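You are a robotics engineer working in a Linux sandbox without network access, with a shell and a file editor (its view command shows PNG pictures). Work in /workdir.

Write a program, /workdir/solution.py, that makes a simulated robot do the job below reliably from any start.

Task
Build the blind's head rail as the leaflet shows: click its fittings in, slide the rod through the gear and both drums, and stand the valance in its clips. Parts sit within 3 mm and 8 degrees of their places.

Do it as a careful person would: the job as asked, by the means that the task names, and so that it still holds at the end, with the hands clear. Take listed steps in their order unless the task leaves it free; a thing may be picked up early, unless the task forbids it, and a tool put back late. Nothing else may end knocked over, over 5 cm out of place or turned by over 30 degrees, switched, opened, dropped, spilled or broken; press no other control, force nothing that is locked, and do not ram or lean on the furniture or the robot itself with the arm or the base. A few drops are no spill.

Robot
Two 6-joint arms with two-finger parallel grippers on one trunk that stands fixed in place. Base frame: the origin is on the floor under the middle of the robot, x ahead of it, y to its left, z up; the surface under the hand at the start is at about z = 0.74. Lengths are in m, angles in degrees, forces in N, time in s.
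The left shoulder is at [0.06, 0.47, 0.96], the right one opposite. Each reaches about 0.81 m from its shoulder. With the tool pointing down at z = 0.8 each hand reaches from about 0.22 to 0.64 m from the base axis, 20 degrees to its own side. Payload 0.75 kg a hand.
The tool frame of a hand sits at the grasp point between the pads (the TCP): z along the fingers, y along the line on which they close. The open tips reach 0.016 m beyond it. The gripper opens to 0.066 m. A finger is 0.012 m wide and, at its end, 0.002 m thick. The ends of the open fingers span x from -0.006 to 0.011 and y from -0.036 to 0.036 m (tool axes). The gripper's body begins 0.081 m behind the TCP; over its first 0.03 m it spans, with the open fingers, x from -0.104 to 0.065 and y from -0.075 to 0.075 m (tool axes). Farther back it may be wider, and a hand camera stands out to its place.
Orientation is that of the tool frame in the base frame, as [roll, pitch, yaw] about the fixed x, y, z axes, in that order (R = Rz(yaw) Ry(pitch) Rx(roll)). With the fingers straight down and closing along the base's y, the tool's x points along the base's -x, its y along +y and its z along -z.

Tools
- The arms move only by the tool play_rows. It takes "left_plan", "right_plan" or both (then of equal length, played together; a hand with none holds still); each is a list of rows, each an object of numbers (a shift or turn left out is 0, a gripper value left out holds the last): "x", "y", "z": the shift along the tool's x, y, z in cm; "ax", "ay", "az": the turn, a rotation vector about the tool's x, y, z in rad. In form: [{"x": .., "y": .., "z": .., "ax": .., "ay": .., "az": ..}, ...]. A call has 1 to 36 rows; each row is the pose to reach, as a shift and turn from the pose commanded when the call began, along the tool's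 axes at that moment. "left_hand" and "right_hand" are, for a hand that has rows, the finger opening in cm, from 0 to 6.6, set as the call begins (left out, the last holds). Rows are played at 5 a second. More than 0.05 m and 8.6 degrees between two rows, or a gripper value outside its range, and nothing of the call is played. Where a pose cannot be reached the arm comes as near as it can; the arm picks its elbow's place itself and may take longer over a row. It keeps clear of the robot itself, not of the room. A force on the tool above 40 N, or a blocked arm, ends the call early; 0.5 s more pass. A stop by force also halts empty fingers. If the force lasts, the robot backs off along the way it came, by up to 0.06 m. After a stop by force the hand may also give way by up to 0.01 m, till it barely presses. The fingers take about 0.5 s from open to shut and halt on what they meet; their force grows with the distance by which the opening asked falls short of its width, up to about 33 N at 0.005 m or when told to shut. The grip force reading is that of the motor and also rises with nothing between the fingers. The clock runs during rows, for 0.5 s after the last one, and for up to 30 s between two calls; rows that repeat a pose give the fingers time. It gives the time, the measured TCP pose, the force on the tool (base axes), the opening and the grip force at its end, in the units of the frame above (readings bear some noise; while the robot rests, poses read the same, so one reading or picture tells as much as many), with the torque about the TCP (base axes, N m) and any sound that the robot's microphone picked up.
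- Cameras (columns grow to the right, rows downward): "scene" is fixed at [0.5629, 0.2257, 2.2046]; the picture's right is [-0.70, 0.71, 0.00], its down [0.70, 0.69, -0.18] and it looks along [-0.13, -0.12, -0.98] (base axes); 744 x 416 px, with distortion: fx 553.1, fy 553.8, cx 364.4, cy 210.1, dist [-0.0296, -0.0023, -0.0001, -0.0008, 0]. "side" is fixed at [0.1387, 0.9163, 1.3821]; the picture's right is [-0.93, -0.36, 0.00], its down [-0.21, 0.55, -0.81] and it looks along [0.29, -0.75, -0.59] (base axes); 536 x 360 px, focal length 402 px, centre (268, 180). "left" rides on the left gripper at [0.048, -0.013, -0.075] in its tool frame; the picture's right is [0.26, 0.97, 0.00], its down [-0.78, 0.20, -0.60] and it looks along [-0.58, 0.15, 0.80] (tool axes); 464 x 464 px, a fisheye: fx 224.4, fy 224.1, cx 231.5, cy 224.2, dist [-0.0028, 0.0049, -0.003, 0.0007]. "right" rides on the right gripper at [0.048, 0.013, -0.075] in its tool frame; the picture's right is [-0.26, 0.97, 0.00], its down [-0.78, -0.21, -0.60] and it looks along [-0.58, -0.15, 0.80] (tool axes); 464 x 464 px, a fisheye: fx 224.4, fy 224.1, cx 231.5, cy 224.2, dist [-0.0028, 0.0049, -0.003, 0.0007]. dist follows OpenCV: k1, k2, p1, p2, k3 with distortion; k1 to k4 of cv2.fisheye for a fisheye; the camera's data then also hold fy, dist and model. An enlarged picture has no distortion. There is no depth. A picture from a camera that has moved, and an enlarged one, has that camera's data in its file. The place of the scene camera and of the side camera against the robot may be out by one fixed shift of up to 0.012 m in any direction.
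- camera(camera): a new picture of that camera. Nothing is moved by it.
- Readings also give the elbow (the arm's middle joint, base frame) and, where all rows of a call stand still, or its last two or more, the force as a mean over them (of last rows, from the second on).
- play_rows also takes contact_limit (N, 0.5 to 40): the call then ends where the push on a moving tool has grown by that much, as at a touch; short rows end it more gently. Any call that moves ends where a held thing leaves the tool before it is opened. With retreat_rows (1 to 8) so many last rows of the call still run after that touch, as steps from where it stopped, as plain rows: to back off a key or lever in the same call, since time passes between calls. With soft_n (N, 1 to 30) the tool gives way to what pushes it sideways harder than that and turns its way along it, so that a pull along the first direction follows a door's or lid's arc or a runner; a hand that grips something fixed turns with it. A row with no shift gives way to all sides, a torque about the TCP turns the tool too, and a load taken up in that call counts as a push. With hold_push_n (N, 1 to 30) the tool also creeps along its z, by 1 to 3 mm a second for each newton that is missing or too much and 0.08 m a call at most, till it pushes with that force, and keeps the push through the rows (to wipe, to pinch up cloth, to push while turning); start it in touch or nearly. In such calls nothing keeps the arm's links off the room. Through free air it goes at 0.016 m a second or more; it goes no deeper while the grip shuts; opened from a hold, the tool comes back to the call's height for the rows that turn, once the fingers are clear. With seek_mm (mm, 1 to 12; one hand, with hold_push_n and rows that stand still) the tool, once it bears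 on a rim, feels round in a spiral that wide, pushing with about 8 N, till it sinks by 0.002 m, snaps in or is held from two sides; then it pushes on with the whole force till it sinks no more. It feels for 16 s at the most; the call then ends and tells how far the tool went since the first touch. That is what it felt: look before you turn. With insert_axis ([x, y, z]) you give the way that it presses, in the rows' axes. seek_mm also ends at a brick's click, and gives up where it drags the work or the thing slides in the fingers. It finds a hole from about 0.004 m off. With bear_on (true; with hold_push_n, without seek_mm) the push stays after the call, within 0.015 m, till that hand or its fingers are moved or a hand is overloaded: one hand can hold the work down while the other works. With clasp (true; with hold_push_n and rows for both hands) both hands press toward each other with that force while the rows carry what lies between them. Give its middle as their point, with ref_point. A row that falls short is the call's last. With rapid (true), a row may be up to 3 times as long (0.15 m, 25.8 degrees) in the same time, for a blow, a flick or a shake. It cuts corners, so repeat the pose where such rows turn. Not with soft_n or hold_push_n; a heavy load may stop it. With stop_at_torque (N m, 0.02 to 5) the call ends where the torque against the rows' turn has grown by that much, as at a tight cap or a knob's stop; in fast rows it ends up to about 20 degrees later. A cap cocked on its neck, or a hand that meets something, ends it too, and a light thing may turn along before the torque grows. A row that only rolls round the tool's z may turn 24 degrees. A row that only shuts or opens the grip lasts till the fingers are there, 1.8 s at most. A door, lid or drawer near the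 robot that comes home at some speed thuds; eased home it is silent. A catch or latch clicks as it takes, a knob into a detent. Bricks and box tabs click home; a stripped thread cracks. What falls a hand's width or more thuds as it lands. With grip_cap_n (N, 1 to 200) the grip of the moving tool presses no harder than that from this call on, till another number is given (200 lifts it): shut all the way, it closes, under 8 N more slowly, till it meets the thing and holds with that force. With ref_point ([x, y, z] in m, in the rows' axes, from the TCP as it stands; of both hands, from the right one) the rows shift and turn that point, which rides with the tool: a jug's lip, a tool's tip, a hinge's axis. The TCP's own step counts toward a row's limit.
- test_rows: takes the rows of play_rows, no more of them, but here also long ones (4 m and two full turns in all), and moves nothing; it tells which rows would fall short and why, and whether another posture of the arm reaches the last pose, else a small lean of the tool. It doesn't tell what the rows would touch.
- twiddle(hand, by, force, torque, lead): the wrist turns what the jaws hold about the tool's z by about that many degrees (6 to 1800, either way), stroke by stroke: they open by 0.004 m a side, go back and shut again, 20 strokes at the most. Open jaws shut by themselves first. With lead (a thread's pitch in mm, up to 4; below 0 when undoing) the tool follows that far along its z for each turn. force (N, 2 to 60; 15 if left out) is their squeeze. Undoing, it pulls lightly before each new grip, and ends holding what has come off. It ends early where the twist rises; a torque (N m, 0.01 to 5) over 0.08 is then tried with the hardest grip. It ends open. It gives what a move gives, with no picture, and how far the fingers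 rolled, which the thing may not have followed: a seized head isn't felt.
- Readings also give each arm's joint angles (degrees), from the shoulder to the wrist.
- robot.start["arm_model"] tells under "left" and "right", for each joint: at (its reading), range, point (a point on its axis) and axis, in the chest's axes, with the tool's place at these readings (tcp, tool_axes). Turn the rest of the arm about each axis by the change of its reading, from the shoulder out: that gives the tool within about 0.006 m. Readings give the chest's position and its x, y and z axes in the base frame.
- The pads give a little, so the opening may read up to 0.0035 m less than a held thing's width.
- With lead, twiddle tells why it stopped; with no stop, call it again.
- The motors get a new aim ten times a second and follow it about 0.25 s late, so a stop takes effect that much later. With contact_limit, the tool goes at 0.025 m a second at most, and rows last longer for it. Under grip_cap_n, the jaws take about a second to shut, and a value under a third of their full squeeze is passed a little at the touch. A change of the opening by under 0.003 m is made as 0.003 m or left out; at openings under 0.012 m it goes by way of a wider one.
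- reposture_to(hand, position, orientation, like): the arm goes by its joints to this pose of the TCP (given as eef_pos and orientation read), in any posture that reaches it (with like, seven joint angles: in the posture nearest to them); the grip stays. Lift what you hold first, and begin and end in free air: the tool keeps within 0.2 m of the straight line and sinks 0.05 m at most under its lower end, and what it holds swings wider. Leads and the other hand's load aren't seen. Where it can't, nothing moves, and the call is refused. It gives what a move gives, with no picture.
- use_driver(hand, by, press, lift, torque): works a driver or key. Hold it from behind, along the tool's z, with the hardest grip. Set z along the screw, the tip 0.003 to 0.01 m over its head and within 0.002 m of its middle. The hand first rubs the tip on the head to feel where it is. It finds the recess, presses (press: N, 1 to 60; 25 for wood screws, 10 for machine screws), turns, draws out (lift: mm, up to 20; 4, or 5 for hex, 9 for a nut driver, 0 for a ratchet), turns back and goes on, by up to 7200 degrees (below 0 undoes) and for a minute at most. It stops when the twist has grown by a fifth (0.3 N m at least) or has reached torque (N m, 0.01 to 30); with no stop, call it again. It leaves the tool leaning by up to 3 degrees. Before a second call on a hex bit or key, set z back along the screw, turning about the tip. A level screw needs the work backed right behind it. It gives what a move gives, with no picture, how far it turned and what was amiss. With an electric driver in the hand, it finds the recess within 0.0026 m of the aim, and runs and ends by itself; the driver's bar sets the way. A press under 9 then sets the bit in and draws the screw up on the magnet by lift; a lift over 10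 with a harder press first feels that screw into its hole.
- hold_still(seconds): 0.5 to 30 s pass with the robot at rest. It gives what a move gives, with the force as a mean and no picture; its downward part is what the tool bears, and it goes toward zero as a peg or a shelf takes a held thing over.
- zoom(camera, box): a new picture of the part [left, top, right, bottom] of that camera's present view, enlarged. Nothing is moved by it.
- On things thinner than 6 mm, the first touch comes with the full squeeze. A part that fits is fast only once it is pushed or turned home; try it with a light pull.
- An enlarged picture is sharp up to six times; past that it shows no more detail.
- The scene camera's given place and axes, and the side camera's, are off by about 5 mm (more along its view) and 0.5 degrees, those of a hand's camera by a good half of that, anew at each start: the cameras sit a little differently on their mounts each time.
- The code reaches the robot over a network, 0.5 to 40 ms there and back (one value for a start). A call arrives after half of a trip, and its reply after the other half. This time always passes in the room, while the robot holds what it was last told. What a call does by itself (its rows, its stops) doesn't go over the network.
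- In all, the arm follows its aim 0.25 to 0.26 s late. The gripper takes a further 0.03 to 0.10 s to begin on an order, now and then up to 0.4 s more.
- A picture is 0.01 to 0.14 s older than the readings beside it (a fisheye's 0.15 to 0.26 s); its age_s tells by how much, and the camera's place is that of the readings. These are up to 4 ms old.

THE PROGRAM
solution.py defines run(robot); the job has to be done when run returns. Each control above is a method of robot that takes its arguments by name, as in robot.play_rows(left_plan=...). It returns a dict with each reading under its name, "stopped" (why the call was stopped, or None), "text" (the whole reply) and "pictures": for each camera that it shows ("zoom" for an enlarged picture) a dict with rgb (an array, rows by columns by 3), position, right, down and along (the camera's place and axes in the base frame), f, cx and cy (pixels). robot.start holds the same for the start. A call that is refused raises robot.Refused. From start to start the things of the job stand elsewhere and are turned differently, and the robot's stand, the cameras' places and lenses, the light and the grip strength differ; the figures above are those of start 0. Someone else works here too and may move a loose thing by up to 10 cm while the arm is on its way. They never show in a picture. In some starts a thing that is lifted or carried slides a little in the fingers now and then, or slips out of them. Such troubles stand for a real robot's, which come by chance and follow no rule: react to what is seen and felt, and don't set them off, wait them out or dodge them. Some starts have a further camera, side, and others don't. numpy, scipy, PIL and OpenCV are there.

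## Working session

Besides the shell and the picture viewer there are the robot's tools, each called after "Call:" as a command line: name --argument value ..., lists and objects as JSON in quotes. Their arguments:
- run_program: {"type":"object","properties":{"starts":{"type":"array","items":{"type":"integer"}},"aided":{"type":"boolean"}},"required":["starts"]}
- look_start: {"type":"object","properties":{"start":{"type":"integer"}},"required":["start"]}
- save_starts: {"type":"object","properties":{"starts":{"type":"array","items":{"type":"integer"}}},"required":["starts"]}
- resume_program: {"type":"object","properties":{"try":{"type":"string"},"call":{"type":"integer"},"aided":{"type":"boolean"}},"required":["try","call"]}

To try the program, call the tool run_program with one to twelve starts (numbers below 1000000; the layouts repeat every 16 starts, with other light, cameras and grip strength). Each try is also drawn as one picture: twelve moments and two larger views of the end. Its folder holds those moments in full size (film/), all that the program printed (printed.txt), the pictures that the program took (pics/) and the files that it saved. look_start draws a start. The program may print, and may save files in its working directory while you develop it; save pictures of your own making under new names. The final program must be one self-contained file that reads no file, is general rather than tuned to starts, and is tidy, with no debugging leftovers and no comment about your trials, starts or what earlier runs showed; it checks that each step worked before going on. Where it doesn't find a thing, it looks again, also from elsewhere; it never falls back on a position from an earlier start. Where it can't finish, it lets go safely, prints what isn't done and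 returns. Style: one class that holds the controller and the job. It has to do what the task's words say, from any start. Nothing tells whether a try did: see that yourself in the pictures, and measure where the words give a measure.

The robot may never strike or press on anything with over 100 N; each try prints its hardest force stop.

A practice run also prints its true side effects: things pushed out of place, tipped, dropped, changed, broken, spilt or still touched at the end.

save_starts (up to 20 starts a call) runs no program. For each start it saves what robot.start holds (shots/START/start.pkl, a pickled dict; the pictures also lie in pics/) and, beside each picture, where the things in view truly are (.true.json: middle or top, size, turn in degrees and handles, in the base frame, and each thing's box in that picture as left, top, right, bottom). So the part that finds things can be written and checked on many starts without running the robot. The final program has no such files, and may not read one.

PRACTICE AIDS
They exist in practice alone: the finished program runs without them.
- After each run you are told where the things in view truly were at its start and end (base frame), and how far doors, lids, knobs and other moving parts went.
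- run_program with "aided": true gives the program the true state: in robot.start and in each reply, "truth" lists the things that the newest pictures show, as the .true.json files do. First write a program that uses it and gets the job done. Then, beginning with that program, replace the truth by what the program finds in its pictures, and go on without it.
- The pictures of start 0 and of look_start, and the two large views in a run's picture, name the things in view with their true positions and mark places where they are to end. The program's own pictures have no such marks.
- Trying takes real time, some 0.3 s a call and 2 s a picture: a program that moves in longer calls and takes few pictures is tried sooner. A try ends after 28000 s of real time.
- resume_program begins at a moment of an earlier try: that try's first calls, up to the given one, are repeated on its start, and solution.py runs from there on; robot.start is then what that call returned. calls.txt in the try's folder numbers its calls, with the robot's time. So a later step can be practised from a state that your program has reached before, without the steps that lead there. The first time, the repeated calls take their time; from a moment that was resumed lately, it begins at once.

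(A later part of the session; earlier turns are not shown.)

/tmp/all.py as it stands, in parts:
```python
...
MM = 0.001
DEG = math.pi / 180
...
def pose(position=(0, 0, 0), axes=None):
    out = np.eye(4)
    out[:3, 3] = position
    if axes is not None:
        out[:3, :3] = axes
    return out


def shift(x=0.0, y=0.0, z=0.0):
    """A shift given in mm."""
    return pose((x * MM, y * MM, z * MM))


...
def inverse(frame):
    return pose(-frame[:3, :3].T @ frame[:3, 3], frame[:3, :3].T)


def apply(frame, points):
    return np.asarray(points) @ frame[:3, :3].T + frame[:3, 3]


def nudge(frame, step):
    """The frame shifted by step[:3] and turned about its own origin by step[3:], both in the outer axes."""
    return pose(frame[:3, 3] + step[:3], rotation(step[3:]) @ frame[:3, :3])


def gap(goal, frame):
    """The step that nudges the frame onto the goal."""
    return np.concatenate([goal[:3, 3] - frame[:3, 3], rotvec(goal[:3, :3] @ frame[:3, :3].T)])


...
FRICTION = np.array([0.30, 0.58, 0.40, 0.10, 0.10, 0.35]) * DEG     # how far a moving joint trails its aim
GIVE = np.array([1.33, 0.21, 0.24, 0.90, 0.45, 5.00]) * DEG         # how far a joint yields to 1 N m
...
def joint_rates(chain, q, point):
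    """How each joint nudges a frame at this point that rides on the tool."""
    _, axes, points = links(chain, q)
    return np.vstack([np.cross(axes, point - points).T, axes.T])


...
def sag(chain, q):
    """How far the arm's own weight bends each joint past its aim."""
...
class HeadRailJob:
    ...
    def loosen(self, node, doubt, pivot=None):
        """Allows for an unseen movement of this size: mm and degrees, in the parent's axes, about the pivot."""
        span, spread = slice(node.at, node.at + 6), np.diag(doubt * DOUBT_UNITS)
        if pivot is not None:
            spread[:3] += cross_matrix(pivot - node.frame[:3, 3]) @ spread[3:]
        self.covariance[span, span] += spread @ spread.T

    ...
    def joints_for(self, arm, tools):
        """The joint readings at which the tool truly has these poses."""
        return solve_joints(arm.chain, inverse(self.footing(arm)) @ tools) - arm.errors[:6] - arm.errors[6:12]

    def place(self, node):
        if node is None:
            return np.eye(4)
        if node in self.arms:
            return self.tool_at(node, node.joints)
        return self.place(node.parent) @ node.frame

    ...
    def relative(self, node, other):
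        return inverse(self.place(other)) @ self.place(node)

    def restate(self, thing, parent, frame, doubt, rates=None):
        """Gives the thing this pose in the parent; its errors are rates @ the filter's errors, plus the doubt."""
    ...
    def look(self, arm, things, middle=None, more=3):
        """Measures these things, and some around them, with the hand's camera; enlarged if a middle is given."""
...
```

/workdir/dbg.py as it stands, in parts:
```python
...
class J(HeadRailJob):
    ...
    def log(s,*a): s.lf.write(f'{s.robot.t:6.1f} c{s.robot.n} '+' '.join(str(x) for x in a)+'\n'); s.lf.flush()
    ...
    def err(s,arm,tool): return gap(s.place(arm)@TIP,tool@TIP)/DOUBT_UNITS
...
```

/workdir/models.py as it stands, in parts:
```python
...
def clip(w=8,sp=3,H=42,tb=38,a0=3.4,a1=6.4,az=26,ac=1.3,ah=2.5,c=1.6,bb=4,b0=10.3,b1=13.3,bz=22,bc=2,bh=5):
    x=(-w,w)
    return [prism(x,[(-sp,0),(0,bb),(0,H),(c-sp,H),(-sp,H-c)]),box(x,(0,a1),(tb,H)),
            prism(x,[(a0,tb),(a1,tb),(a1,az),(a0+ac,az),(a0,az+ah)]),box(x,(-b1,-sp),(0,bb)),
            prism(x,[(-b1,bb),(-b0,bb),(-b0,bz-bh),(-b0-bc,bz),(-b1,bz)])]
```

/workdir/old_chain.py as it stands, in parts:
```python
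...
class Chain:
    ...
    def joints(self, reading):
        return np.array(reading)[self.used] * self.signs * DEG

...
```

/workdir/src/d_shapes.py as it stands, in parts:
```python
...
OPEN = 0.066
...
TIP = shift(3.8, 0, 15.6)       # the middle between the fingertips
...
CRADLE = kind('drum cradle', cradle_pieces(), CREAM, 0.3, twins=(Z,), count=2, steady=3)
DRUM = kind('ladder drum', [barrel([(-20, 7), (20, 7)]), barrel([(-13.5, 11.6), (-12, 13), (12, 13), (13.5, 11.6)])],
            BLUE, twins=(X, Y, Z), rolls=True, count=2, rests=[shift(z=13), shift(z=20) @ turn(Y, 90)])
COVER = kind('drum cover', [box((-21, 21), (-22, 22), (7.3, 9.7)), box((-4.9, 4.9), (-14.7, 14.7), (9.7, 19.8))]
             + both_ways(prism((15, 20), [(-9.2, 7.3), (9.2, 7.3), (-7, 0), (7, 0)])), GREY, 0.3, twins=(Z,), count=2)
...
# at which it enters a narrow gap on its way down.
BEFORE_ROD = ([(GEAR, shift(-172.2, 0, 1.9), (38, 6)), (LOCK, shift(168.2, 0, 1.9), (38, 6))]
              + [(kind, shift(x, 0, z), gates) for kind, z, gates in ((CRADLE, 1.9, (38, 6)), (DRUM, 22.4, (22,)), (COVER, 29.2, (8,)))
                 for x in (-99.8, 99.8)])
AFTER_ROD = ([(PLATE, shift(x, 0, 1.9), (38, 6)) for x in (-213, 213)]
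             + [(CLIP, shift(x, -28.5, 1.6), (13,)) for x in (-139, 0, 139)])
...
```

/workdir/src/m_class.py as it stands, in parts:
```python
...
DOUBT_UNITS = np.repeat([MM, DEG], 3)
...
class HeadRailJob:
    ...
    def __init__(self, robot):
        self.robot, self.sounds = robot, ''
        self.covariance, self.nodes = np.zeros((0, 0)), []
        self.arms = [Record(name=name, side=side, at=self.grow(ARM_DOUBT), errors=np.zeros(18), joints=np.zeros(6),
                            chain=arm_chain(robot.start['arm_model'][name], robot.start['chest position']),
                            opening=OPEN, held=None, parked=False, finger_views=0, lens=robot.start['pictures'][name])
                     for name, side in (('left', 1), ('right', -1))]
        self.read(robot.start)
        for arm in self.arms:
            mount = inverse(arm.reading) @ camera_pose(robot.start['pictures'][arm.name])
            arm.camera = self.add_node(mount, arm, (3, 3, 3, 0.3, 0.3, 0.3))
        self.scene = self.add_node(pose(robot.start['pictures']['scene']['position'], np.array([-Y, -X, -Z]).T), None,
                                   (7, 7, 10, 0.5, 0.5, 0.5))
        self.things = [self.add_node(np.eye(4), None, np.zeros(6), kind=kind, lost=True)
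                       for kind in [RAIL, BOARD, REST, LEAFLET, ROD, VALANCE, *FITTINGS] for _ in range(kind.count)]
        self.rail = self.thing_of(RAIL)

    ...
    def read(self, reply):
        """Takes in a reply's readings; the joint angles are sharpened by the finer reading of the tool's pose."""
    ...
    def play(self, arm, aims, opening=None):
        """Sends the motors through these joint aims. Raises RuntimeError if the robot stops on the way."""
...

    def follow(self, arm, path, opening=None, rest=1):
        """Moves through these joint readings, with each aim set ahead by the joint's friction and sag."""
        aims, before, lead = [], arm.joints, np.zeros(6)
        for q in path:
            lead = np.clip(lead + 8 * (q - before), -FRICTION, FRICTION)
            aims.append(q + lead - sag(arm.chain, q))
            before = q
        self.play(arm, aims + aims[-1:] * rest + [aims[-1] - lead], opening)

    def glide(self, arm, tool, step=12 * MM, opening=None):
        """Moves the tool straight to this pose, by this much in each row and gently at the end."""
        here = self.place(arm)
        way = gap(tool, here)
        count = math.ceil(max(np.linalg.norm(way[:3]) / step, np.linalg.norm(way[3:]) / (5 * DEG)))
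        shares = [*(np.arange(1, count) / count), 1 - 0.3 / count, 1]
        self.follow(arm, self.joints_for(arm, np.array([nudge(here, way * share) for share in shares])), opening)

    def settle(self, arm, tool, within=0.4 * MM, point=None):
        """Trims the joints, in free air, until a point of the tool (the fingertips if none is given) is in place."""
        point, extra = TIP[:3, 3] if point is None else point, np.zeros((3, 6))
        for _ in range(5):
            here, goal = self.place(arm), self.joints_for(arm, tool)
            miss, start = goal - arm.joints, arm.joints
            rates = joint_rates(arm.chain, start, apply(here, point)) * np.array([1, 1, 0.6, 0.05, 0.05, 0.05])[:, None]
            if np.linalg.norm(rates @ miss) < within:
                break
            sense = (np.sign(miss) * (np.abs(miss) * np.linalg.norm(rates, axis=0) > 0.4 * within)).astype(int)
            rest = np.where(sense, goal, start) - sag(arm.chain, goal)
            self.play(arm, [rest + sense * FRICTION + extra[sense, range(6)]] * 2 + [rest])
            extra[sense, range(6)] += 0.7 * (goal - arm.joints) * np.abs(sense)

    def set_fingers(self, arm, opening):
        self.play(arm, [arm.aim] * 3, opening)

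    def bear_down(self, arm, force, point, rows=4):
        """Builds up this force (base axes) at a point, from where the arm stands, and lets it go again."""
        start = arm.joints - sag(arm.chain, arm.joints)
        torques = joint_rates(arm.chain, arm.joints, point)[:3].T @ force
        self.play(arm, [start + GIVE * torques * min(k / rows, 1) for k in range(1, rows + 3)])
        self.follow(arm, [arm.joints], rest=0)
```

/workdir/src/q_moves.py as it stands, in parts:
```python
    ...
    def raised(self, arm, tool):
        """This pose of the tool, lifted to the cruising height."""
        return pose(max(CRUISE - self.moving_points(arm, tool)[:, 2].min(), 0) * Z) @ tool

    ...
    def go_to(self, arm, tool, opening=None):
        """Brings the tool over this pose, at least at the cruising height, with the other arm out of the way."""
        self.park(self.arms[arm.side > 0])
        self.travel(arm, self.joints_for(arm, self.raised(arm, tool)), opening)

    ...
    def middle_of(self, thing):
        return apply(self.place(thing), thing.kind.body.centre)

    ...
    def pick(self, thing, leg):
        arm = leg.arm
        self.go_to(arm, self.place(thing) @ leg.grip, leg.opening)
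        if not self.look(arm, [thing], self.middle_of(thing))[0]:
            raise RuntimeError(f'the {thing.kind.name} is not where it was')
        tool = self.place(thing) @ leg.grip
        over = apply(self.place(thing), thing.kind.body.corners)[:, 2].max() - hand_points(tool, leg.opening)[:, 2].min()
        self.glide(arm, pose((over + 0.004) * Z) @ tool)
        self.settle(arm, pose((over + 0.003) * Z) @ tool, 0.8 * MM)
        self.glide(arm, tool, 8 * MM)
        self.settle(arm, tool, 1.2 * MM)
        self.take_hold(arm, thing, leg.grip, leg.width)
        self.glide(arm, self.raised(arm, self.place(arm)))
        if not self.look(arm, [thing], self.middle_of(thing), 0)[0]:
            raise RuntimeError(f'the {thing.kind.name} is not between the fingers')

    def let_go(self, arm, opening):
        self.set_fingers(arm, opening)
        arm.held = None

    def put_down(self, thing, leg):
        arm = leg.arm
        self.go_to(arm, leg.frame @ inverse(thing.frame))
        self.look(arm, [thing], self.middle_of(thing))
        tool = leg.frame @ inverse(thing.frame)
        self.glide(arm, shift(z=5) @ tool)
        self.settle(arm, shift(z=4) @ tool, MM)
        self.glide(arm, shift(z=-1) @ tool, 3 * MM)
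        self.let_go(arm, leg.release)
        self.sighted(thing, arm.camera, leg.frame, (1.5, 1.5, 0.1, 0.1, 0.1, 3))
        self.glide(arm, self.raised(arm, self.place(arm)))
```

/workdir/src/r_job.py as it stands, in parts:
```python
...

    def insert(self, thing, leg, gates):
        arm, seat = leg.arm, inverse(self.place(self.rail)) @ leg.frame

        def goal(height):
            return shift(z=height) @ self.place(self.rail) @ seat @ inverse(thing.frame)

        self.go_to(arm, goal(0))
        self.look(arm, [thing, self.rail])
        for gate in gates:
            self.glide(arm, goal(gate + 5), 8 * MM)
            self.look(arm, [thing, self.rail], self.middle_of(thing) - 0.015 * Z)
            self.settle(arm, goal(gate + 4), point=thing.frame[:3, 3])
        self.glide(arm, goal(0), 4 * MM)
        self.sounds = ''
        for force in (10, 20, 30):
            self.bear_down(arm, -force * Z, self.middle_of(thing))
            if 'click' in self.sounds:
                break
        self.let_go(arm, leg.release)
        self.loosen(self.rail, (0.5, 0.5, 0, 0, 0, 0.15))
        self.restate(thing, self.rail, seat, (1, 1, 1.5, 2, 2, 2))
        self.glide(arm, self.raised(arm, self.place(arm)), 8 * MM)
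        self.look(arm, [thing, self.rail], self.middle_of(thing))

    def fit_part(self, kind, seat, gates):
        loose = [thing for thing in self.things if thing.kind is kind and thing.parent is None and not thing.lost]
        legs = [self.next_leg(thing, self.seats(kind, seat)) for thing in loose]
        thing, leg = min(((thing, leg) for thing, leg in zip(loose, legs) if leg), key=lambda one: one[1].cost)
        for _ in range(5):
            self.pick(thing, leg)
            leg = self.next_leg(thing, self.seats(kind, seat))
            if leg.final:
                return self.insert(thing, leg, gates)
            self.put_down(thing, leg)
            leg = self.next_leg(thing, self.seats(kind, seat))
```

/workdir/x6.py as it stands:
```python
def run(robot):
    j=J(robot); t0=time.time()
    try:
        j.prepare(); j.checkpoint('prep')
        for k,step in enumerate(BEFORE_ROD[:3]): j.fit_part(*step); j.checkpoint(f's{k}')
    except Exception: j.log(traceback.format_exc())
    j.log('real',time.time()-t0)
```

```bash
cd /workdir && python3 - <<'E'
s=open('src/m_class.py').read()
old=s[s.index("    def follow("):]
new='''    def follow(self, arm, path, opening=None, rest=1):
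        """Moves through these joint readings, with each aim set ahead by the joint's friction and sag."""
        aims, before, lead = [], arm.joints, np.zeros(6)
        for q in path:
            lead = np.clip(lead + 8 * (q - before), -FRICTION, arm.drag)
            aims.append(q + lead - sag(arm.chain, q))
            before = q
        self.play(arm, aims + aims[-1:] * rest + [aims[-1] - lead], opening)

    def trace(self, arm, tools, point=None, opening=None):
        """Moves the tool through these poses, with most care for one of its points.

        The big joints stick, so those that would hardly move are left at rest and the wrist makes up for them.
        """
        path, start = self.joints_for(arm, np.array(tools)), arm.joints
        rates = joint_rates(arm.chain, path[-1], apply(tools[-1], TIP[:3, 3] if point is None else point))
        idle = (np.arange(6) < 3) & (np.abs(path - start).max(0) * np.linalg.norm(rates[:3], axis=0) < 2 * MM)
        rates *= np.array([1, 1, 0.4, 0.03, 0.03, 0.1])[:, None]
        path[:, ~idle] += (path - start)[:, idle] @ (np.linalg.pinv(rates[:, ~idle]) @ rates[:, idle]).T
        path[:, idle] = start[idle]
        self.follow(arm, path, opening)
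        if path[-1, 1] - start[1] > 1.5 * DEG and abs(path[-1, 1] - arm.joints[1]) < 0.45 * DEG:
            arm.drag[1] = np.clip(arm.drag[1] + 0.5 * (path[-1, 1] - arm.joints[1]), 0.4 * DEG, DEG)

    def glide(self, arm, tool, step=12 * MM, point=None, opening=None):
        """Moves the tool straight to this pose, by this much in each row and gently at the end."""
        here = self.place(arm)
        way = gap(tool, here)
        count = math.ceil(max(np.linalg.norm(way[:3]) / step, np.linalg.norm(way[3:]) / (5 * DEG)))
        self.trace(arm, [nudge(here, way * share) for share in (*(np.arange(1, count) / count), 1 - 0.3 / count, 1)], point, opening)

    def sink(self, arm, tool, step, point=None):
        """Lines the tool up over this pose, then lowers it plumb into it."""
        for _ in range(3):
            height = gap(self.place(arm), tool)[2]
            miss = self.joints_for(arm, pose(height * Z) @ tool) - arm.joints
            if np.abs(miss[[0, 2]] * (0.5, 0.4)).max() < 1.5 * MM and abs(miss[5]) < DEG:
                break
            self.trace(arm, [pose(height * Z) @ tool], point)
        heights = np.linspace(height, 0, math.ceil(abs(height) / step) + 1)
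        self.trace(arm, [pose(up * Z) @ tool for up in heights], point)

    def set_fingers(self, arm, opening):
        self.play(arm, [arm.aim] * 3, opening)

    def bear_down(self, arm, force, point, rows=5):
        """Builds up this force (base axes) at a point, from where the arm stands, and lets it go again."""
        start = arm.joints - sag(arm.chain, arm.joints)
        torques = joint_rates(arm.chain, arm.joints, point)[:3].T @ force
        self.play(arm, [start + GIVE * torques * min(k / rows, 1) for k in range(1, rows + 3)])
        self.follow(arm, [arm.joints], rest=0)
'''
s=s.replace(old,new).replace("opening=OPEN, held=None,","drag=FRICTION.copy(), opening=OPEN, held=None,")
open('src/m_class.py','w').write(s)

s=open('src/q_moves.py').read()
s=s.replace('''        self.settle(arm, pose((over + 0.003) * Z) @ tool, 0.8 * MM)
        self.glide(arm, tool, 8 * MM)
        self.settle(arm, tool, 1.2 * MM)
''','''        self.sink(arm, tool, 7 * MM)
        if np.linalg.norm(gap(tool @ TIP, self.place(arm) @ TIP)[:3]) > 1.5 * MM:
            self.glide(arm, tool)
''').replace('''        self.glide(arm, shift(z=5) @ tool)
        self.settle(arm, shift(z=4) @ tool, MM)
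        self.glide(arm, shift(z=-1) @ tool, 3 * MM)
''','''        self.glide(arm, shift(z=8) @ tool)
        self.sink(arm, shift(z=-1.5) @ tool, 4 * MM)
''')
open('src/q_moves.py','w').write(s)

s=open('src/r_job.py').read()
old=s[s.index("    def insert("):s.index("    def fit_part")]
new='''    def insert(self, thing, leg, gates):
        arm, seat = leg.arm, inverse(self.place(self.rail)) @ leg.frame

        def goal(height):
            return shift(z=height) @ self.place(self.rail) @ seat @ inverse(thing.frame)

        def height():
            return (self.relative(thing, self.rail)[2, 3] - seat[2, 3]) / MM

        self.go_to(arm, goal(0))
        self.look(arm, [thing, self.rail])
        self.sounds = ''
        for gate in gates:
            for _ in range(6):
                self.glide(arm, goal(gate + 5), 8 * MM, thing.frame[:3, 3])
                self.look(arm, [thing, self.rail], self.middle_of(thing) - 0.015 * Z)
                last = gate == gates[-1]
                self.sink(arm, goal(-1 if last else gate - 6), 3 * MM, thing.frame[:3, 3])
                self.note('gate', gate, height(), gap(self.relative(thing, self.rail), seat) / DOUBT_UNITS)
                if not last and height() < gate - 2.5:
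                    break
                if last and height() < max(gate - 2.5, 6):
                    for force in (14, 28, 35):
                        if 'snap' not in self.sounds:
                            self.bear_down(arm, -force * Z, self.middle_of(thing))
                    if 'snap' in self.sounds or thing.kind is DRUM:
                        break
                self.loosen(self.rail, (0.5, 0.5, 0, 0, 0, 0.15))
                self.loosen(thing, (0.5, 0.1, 0.5, 0.3, 2, 0.3), TIP[:3, 3])
        self.let_go(arm, leg.release)
        self.loosen(self.rail, (0.5, 0.5, 0, 0, 0, 0.15))
        self.restate(thing, self.rail, seat, (1, 1, 1.5, 2, 2, 2))
        self.glide(arm, self.raised(arm, self.place(arm)), 8 * MM)
        self.look(arm, [thing, self.rail], self.middle_of(thing))

'''
open('src/r_job.py','w').write(s.replace(old,new))
s=open('src/d_shapes.py').read()
s=s.replace("shift(-172.2, 0, 1.9), (38, 6)","shift(-172.2, 0, 3), (37, 4.5)").replace("shift(168.2, 0, 1.9), (38, 6)","shift(168.2, 0, 3), (37, 4.5)").replace("(CRADLE, 1.9, (38, 6)), (DRUM, 22.4, (22,)), (COVER, 29.2, (8,))","(CRADLE, 3, (37, 4.5)), (DRUM, 23.5, (21,)), (COVER, 30.3, (7,))").replace("shift(x, 0, 1.9), (38, 6)","shift(x, 0, 3), (37, 4.5)")
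open('src/d_shapes.py','w').write(s)
s=open('dbg.py').read()
a=s.index("    def settle(");b=s.index("    def set_fingers")
s=s[:a]+'''    def note(s,*a): s.log('  ',*[round(x,1) if isinstance(x,float) else x for x in a])
    def sink(s,arm,tool,*a,**k):
        n=s.robot.n; e=s.err(arm,tool); super().sink(arm,tool,*a,**k); s.log('  sink',s.robot.n-n,e[:3],'->',s.err(arm,tool),round(arm.drag[1]/DEG,2))
'''+s[b:]
open('dbg.py','w').write(s)
E
sed -i 's/BEFORE_ROD\[:3\]/BEFORE_ROD+AFTER_ROD/' x6.py; python3 mk.py dbg.py x6.py
```

```text
(no output)
```

Call:
run_program --starts '[24,25,29]'

```text
start 24: the program ran to its end; ended at 516 s after 242 calls; force stops 0; side effects: none; picture: runs/021_start24/film.png
truly, at the start (base frame, m): head rail middle [0.463, 0.103, 0.761], turned -90.0 degrees; ladder drum middle [0.444, 0.382, 0.753], turned -131.0 degrees; ladder drum middle [0.412, 0.485, 0.753], turned 130.0 degrees; tilt rod middle [0.567, 0.121, 0.759], turned -80.0 degrees; valance middle [0.61, 0.129, 0.772], turned -80.0 degrees; tilt gear middle [0.312, 0.611, 0.753], turned -89.0 degrees; cord lock middle [0.49, -0.298, 0.756], turned 83.0 degrees; drum cradle middle [0.525, 0.405, 0.757], turned 169.0 degrees; drum cover middle [0.634, -0.209, 0.75], turned 102.0 degrees; end plate middle [0.392, -0.07, 0.745], turned 6.0 degrees; drum cradle middle [0.331, 0.463, 0.757], turned 17.0 degrees; drum cover middle [0.431, -0.203, 0.75], turned 72.0 degrees; end plate middle [0.276, -0.299, 0.745], turned 165.0 degrees; valance clip middle [0.26, 0.19, 0.748], turned -176.0 degrees; valance clip middle [0.384, 0.188, 0.754], turned 18.0 degrees; valance clip middle [0.269, 0.285, 0.748], turned 123.0 degrees
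truly, at the end (base frame, m): head rail middle [0.464, 0.103, 0.761], turned -90.0 degrees; ladder drum middle [0.464, 0.003, 0.764], turned 90.0 degrees; ladder drum middle [0.464, 0.202, 0.764], turned -90.0 degrees; tilt rod middle [0.567, 0.121, 0.759], turned -80.0 degrees; valance middle [0.61, 0.129, 0.772], turned -80.0 degrees; tilt gear middle [0.464, 0.275, 0.76], turned 89.0 degrees; cord lock middle [0.464, -0.065, 0.759], turned 90.0 degrees; drum cradle middle [0.464, 0.203, 0.761], turned 90.0 degrees; drum cover middle [0.634, -0.209, 0.75], turned 102.0 degrees; end plate middle [0.392, -0.07, 0.745], turned 6.0 degrees; drum cradle middle [0.464, 0.003, 0.761], turned 89.0 degrees; drum cover middle [0.404, 0.111, 0.75], turned -172.0 degrees; end plate middle [0.276, -0.299, 0.745], turned 165.0 degrees; valance clip middle [0.26, 0.19, 0.748], turned -176.0 degrees; valance clip middle [0.384, 0.188, 0.754], turned 19.0 degrees; valance clip middle [0.269, 0.285, 0.748], turned 123.0 degrees

start 25: the program ran to its end; ended at 850 s after 431 calls; force stops 0; side effects: none; picture: runs/021_start25/film.png
truly, at the start (base frame, m): head rail middle [0.42, 0.11, 0.761], turned -90.0 degrees; ladder drum middle [0.217, 0.189, 0.753], turned -3.0 degrees; ladder drum middle [0.347, 0.081, 0.753], turned 128.0 degrees; tilt rod middle [0.497, 0.158, 0.759], turned -89.0 degrees; valance middle [0.54, 0.158, 0.772], turned -89.0 degrees; tilt gear middle [0.276, 0.386, 0.753], turned 0.0 degrees; cord lock middle [0.302, -0.23, 0.756], turned -47.0 degrees; drum cradle middle [0.389, 0.41, 0.757], turned 128.0 degrees; drum cover middle [0.31, -0.02, 0.75], turned 84.0 degrees; end plate middle [0.456, -0.314, 0.745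], turned 157.0 degrees; drum cradle middle [0.572, 0.424, 0.757], turned -93.0 degrees; drum cover middle [0.438, -0.202, 0.75], turned -175.0 degrees; end plate middle [0.499, -0.135, 0.745], turned 8.0 degrees; valance clip middle [0.316, 0.28, 0.752], turned -15.0 degrees; valance clip middle [0.217, -0.025, 0.748], turned 172.0 degrees; valance clip middle [0.332, -0.113, 0.748], turned -150.0 degrees
truly, at the end (base frame, m): head rail middle [0.421, 0.113, 0.761], turned -89.0 degrees; ladder drum middle [0.423, 0.012, 0.764], turned -90.0 degrees; ladder drum middle [0.42, 0.212, 0.764], turned -89.0 degrees; tilt rod middle [0.497, 0.158, 0.759], turned -89.0 degrees; valance middle [0.54, 0.158, 0.772], turned -89.0 degrees; tilt gear middle [0.419, 0.285, 0.76], turned 90.0 degrees; cord lock middle [0.424, -0.055, 0.759], turned 90.0 degrees; drum cradle middle [0.42, 0.213, 0.761], turned 91.0 degrees; drum cover middle [0.42, 0.213, 0.782], turned 91.0 degrees; end plate middle [0.418, 0.325, 0.762], turned 91.0 degrees; drum cradle middle [0.423, 0.013, 0.761], turned -89.0 degrees; drum cover middle [0.423, 0.013, 0.782], turned -90.0 degrees; end plate middle [0.424, -0.1, 0.762], turned 91.0 degrees; valance clip middle [0.316, 0.28, 0.752], turned -15.0 degrees; valance clip middle [0.217, -0.025, 0.748], turned 172.0 degrees; valance clip middle [0.387, 0.25, 0.763], turned -89.0 degrees

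start 29: the program ran to its end; ended at 554 s after 266 calls; force stops 0; side effects: hr cover1 is still touched; picture: runs/021_start29/film.png
truly, at the start (base frame, m): head rail middle [0.481, 0.202, 0.761], turned -90.0 degrees; ladder drum middle [0.48, 0.46, 0.753], turned 168.0 degrees; ladder drum middle [0.358, -0.089, 0.753], turned -74.0 degrees; tilt rod middle [0.549, 0.157, 0.759], turned -91.0 degrees; valance middle [0.592, 0.157, 0.772], turned -91.0 degrees; tilt gear middle [0.373, 0.591, 0.753], turned -147.0 degrees; cord lock middle [0.468, -0.114, 0.756], turned 127.0 degrees; drum cradle middle [0.368, 0.45, 0.757], turned -37.0 degrees; drum cover middle [0.412, -0.218, 0.75], turned -33.0 degrees; end plate middle [0.294, -0.161, 0.745], turned 156.0 degrees; drum cradle middle [0.554, 0.439, 0.757], turned -94.0 degrees; drum cover middle [0.258, 0.321, 0.75], turned -9.0 degrees; end plate middle [0.266, -0.01, 0.745], turned -99.0 degrees; valance clip middle [0.415, 0.32, 0.748], turned -155.0 degrees; valance clip middle [0.374, 0.152, 0.752], turned -4.0 degrees; valance clip middle [0.338, 0.013, 0.748], turned -51.0 degrees
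truly, at the end (base frame, m): head rail middle [0.48, 0.203, 0.761], turned -90.0 degrees; ladder drum middle [0.48, 0.302, 0.764], turned -90.0 degrees; ladder drum middle [0.479, 0.104, 0.764], turned 90.0 degrees; tilt rod middle [0.549, 0.157, 0.759], turned -91.0 degrees; valance middle [0.592, 0.157, 0.772], turned -91.0 degrees; tilt gear middle [0.479, 0.375, 0.76], turned 90.0 degrees; cord lock middle [0.48, 0.035, 0.759], turned 90.0 degrees; drum cradle middle [0.479, 0.303, 0.761], turned 90.0 degrees; drum cover middle [0.412, -0.218, 0.75], turned -33.0 degrees; end plate middle [0.294, -0.161, 0.745], turned 156.0 degrees; drum cradle middle [0.48, 0.103, 0.761], turned 90.0 degrees; drum cover middle [0.257, 0.319, 0.827], turned -9.0 degrees; end plate middle [0.266, -0.01, 0.745], turned -99.0 degrees; valance clip middle [0.415, 0.32, 0.748], turned -155.0 degrees; valance clip middle [0.374, 0.152, 0.752], turned -4.0 degrees; valance clip middle [0.338, 0.013, 0.748], turned -51.0 degrees
```

```bash
cd /workdir; grep -vE 'look|fingers|bear|CHECK|sink' runs/021_start25/log.txt | cut -c1-100 | sed 's/  */ /g' | awk 'NR>8' | grep -v '^ File\|^ *[~^]'; for s in 24 29; do echo; grep -E 'gate' runs/021_start$s/log.txt | cut -d' ' -f3- | sed 's/  */ /g' | cut -c1-48 | paste - - ; tail -n 22 runs/021_start$s/log.txt | grep -v 'File\|^   *[~^sre]' | cut -c1-130; done
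```

```text
 185.3 c77 SOUND heard: snap
 190.2 c81 seated [-171.6 -0. 3.1] [-1. -0.2 -0.1]
 190.2 c81 PICK lock right w32 o48 legs1 cost0.1 [ 295.7 -228.7 740. ] z [-1. -0.9 -9.9]
 221.3 c95 in hand [-0.1 -1.1 -1.7 -0.3 -0. -0. ]
 221.3 c95 INSERT lock release48 z [ 1.4 -0. -9.9]
 234.7 c103 gate 37 31.2 [ 0.5 0.7 31.2 0.2 -0.2 -0.1]
 238.4 c106 gate 4.5 0.5 [ 0.5 0.7 0.5 0.3 -0.4 0. ]
 243.3 c109 SOUND heard: snap
 248.4 c113 seated [167.8 -0.2 2.4] [-0.8 -0.6 0.2]
 248.4 c113 PICK crad left w40 o56 legs1 cost0.0 [385. 411.3 740. ] z [ -0. 0. -10.]
 275.0 c123 in hand [-0. -0.6 1.1 0.1 0.1 -0.1]
 275.0 c123 INSERT crad release56 z [ -0. -0. -10.]
 282.6 c128 gate 37 31.0 [-0.8 -0.3 31. -0.1 -0.1 -0.1]
 286.5 c131 gate 4.5 1.6 [ 0.6 1.1 1.6 -0. -0.2 -0.2]
 291.2 c134 SOUND heard: snap
 296.4 c138 seated [-99.5 -0.1 3.3] [-0.4 -0. -0.1]
 296.4 c138 PICK crad left w40 o56 legs1 cost1.1 [569.8 424.8 740. ] z [ 1.3 -0.1 -9.9]
 309.3 c146 in hand [-0.1 0. -0.8 0.4 -0.2 -0.2]
 309.3 c146 INSERT crad release56 z [ 1.2 0. -9.9]
 318.6 c151 gate 37 28.5 [-0.3 -0.3 28.5 -0.4 -0.2 0. ]
 323.5 c155 gate 4.5 1.6 [ 0.4 -0.1 1.6 -0.3 -0.4 -0. ]
 328.2 c158 SOUND heard: snap
 333.4 c162 seated [99.5 0.1 3. ] [-0.3 -0.2 0. ]
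 333.4 c162 PICK drum left w26 o42 legs1 cost0.8 [343. 82.4 753. ] z [ -0. 0. -10.]
 348.1 c172 in hand [-0.7 -0.1 0.5 0.1 0.1 -0.1]
 348.1 c172 INSERT drum release30 z [ -0. -0. -10.]
 362.5 c180 gate 21 0.4 [-0.6 -0.8 0.4 0.1 0.1 0.1]
 375.2 c189 seated [-99.9 -0.3 24.7] [0.3 0.1 0.3]
 375.2 c189 PICK drum left w26 o42 legs2 cost2.9 [213.3 191.3 753. ] z [-1.3 0.1 -9.9]
 387.8 c196 in hand [-0.5 0.1 -0.5 -0.1 -0.3 -0.2]
 387.8 c196 PUT drum [410. 410. 753.]
 401.5 c202 PICK drum left w26 o42 legs1 cost1.3 [410. 410. 753.] z [ 0.4 2.5 -9.7]
 415.2 c212 in hand [ 0.3 0. -0. 0. -0.4 -0.1]
 415.2 c212 INSERT drum release30 z [ 0. -2.5 -9.7]
 430.9 c221 gate 21 0.7 [ 0.1 0.4 0.7 0.2 -0.1 0.1]
 443.6 c230 seated [99.5 0.3 24.1] [-0.1 -0.1 0.1]
 443.6 c230 PICK cove left w10 o26 legs1 cost0.4 [304.8 -18.7 740. ] z [ 0. -0. -10.]
 458.2 c237 in hand [ 0.1 0.2 1.1 -1.6 -0.6 0.1]
 458.2 c237 INSERT cove release16 z [ 0.3 0.1 -10. ]
 469.6 c245 gate 7 2.1 [-0.3 -0.9 2.1 0.2 0.3 0.1]
 474.3 c248 SOUND heard: snap
 478.6 c252 seated [-99.7 -0. 31.1] [-0.3 -1.3 -0.2]
 478.6 c252 PICK cove right w10 o26 legs1 cost1.0 [ 432.6 -201.4 740. ] z [ 0.1 -1.3 -9.9]
 506.2 c263 in hand [-0.2 -0.6 -2. -1.3 -0.2 -0. ]
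 506.2 c263 INSERT cove release26 z [ 1.6 0. -9.9]
 516.8 c270 gate 7 2.2 [-0.2 1.1 2.2 0.5 -0. -0.3]
 521.5 c273 SOUND heard: snap
 525.9 c277 seated [99.4 -0.3 30.4] [-2.2 -0.5 -0.2]
 525.9 c277 PICK plat right w51 o66 legs2 cost3.9 [ 433.3 -306.8 745.5] z [-5.6 2.4 -7.9]
 554.3 c288 in hand [ 1.3 -0.1 0.1 -0.3 0.1 -0.9]
 554.3 c288 PUT plat [300. -30. 740.]
 569.1 c294 PICK plat left w11 o27 legs1 cost0.3 [300. -30. 740.] z [ 1.3 0.2 -9.9]
 598.7 c305 in hand [-0. -0.5 -1.7 -0.1 0.1 0.2]
 598.7 c305 INSERT plat release27 z [-1.3 -0. -9.9]
 612.2 c311 gate 37 31.5 [-0.5 -0.1 31.5 0.1 0.1 -0.1]
 616.0 c314 gate 4.5 0.7 [0.6 0.8 0.7 0.2 0. 0. ]
 620.7 c317 SOUND heard: snap
 625.5 c321 seated [-214. 0.2 4.9] [0.8 3.1 0.1]
 625.5 c321 PICK plat right w51 o66 legs3 cost4.7 [ 512. -132.5 745.5] z [ 1.3 0.2 -9.9]
 662.0 c334 in hand [-2.9 -0.1 -0.1 -0.4 2.7 0.5]
 662.0 c334 PUT plat [ 434.1 -211.8 745.5]
 679.4 c340 PICK plat right w51 o66 legs2 cost3.1 [ 434.1 -211.8 745.5] z [ 3.8 -3.2 -8.7]
 690.6 c347 in hand [ 1.1 -0.5 0.1 -0.1 2.3 0.1]
 690.6 c347 PUT plat [ 390. -160. 740.]
 704.9 c353 PICK plat right w11 o27 legs1 cost0.0 [ 390. -160. 740.] z [-1.3 -0.2 -9.9]
 724.1 c364 in hand [-0.2 1.3 1.2 0.6 0.4 0.1]
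 724.1 c364 INSERT plat release27 z [ 1.2 -0.1 -9.9]
 736.7 c371 gate 37 35.8 [-1.1 1.6 35.8 0.5 0.1 -0.2]
 741.1 c375 gate 37 31.3 [ 0.8 0.4 31.3 0.4 -0.2 -0.1]
 748.5 c381 gate 4.5 0.9 [-1.9 0.9 0.9 0.5 0.3 0. ]
 750.4 c382 SOUND heard: snap
 755.2 c386 seated [212.3 0.2 4.9] [-0.7 0.4 0. ]
 755.2 c386 PICK clip right w9 o25 legs2 cost4.5 [ 338.7 -130.1 747.9] z [ -0. 0. -10.]
 771.8 c394 in hand [ 0.2 0.1 -1. 0.1 0.6 0.6]
 771.8 c394 PUT clip [299.7 -71.3 747.9]
 786.6 c403 PICK clip left w9 o19 legs1 cost3.0 [299.7 -71.3 747.9] z [-1.2 -7. -7.1]
 816.0 c413 in hand [ 0.2 0.6 -0.6 1. -0.2 -0.3]
 816.0 c413 INSERT clip release25 z [-0.2 7.1 -7. ]
 830.1 c421 gate 13 1.4 [ 0.4 -0.3 1.4 0.3 0.2 0. ]
 834.9 c424 SOUND heard: snap
 839.4 c428 seated [-138.5 -29.2 1.6] [-0.4 0.4 -0.1]
 839.4 c428 PICK clip left w9 o25 legs2 cost5.5 [317.5 302.8 753.1] z [-2.9 -0.3 -9.6]
 850.3 c431 Traceback (most recent call last):
 for k,step in enumerate(BEFORE_ROD+AFTER_ROD): j.fit_part(*step); j.checkpoint(f's{k}')
 self.pick(thing, leg)
 s.log('PICK',short(thing),leg.arm.name,f'w{leg.width/MM:.0f} o{leg.opening/MM:.0f} legs{leg.legs
 
 raise RuntimeError(f'the {thing.kind.name} is not where it was')
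RuntimeError: the valance clip is not where it was

 850.3 c431 real 1144.8636062145233

c69 gate 37 32.0 [-0.6 -0.3 32. -0.3 -0.1 0.3]	c75 gate 4.5 1.3 [-0.1 0.4 1.3 -0. -0.3 -0.1]
c97 gate 37 32.0 [-0.1 -0.3 32. -0. 0.1 -0.4]	c101 gate 4.5 0.4 [-0.9 0.9 0.4 0.2 -0. 0.1]
c127 gate 37 30.0 [-0.2 -0.9 30. -0.1 0.1 -0.1]	c130 gate 4.5 1.4 [ 0.7 0.5 1.4 0.2 -0.1 -0.3]
c154 gate 37 29.8 [-1.3 -0.6 29.8 -0.5 0.1 0. ]	c157 gate 4.5 1.3 [ 0.2 -0. 1.3 -0.2 -0.1 0.3]
c176 gate 21 0.7 [ 0.9 0.8 0.7 0. -0.3 -0.1]	c199 gate 21 0.8 [ 0.6 0.6 0.8 0. -0.1 -0.1]
 return self.insert(thing, leg, gates)	 s.log('INSERT',short(thing),f'release{leg.relea
RuntimeError: the left arm was stopped: stopped in row 20 (left hand): the held thing left the tool; the commanded pose is now the

 515.7 c242 real 695.132321357727

c72 gate 37 30.3 [-0.2 0.1 30.3 0. -0. 0. ]	c77 gate 4.5 1.5 [-0.8 -0.3 1.5 -0. 0.1 -0.1]
c118 gate 37 30.7 [-1. -0.1 30.7 -0.1 0.1 0.1]	c124 gate 4.5 1.0 [-0.4 0.2 1. -0.2 -0.3 0.1]
c147 gate 37 31.1 [-0.3 -0.4 31.1 -0.1 0.4 0. ]	c153 gate 4.5 1.4 [-0.2 0. 1.4 0.3 0.4 0.2]
c175 gate 37 35.8 [ 0.1 1.1 35.8 0.3 0. 0.4]	c179 gate 37 33.7 [-0.2 0.1 33.7 -0.2 -0. 0.1]
c182 gate 4.5 1.9 [ 0.1 0.6 1.9 -0.2 0.1 -0.2]	c206 gate 21 0.3 [ 0.3 0.8 0.3 -0. -0.1 -0. ]
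c249 gate 21 0.9 [ 1.1 0.3 0.9 0.3 -0. 0.1]	
 536.9 c258   seated [98.6 -0.6 23.5] [-0.4 -0.7 -0. ]
 536.9 c258 CHECKPOINT s5
 536.9 c258 PICK cove left w10 o26 legs1 cost0.4 [254.4 316.5 740. ] z [ 0.2  1.3 -9.9]
 546.1 c261   look55 cove52[ 0.1 -0.8  0.2] boar52[-0.2 -1.   0.4]
 549.9 c263   sink 1 [-0.7  0.7 10.8] -> [-0.8  0.6 -0.5  0.4  0.3  0. ] 0.52
 551.3 c264   fingers 0.0 -> 8.8
 553.8 c266   look56 cove21[0. 0. 0.]
 553.8 c266 Traceback (most recent call last):
    for k,step in enumerate(BEFORE_ROD+AFTER_ROD): j.fit_part(*step); j.checkpoint(f's{k}')
RuntimeError: the drum cover is not between the fingers

 553.8 c266 real 740.3810422420502
```

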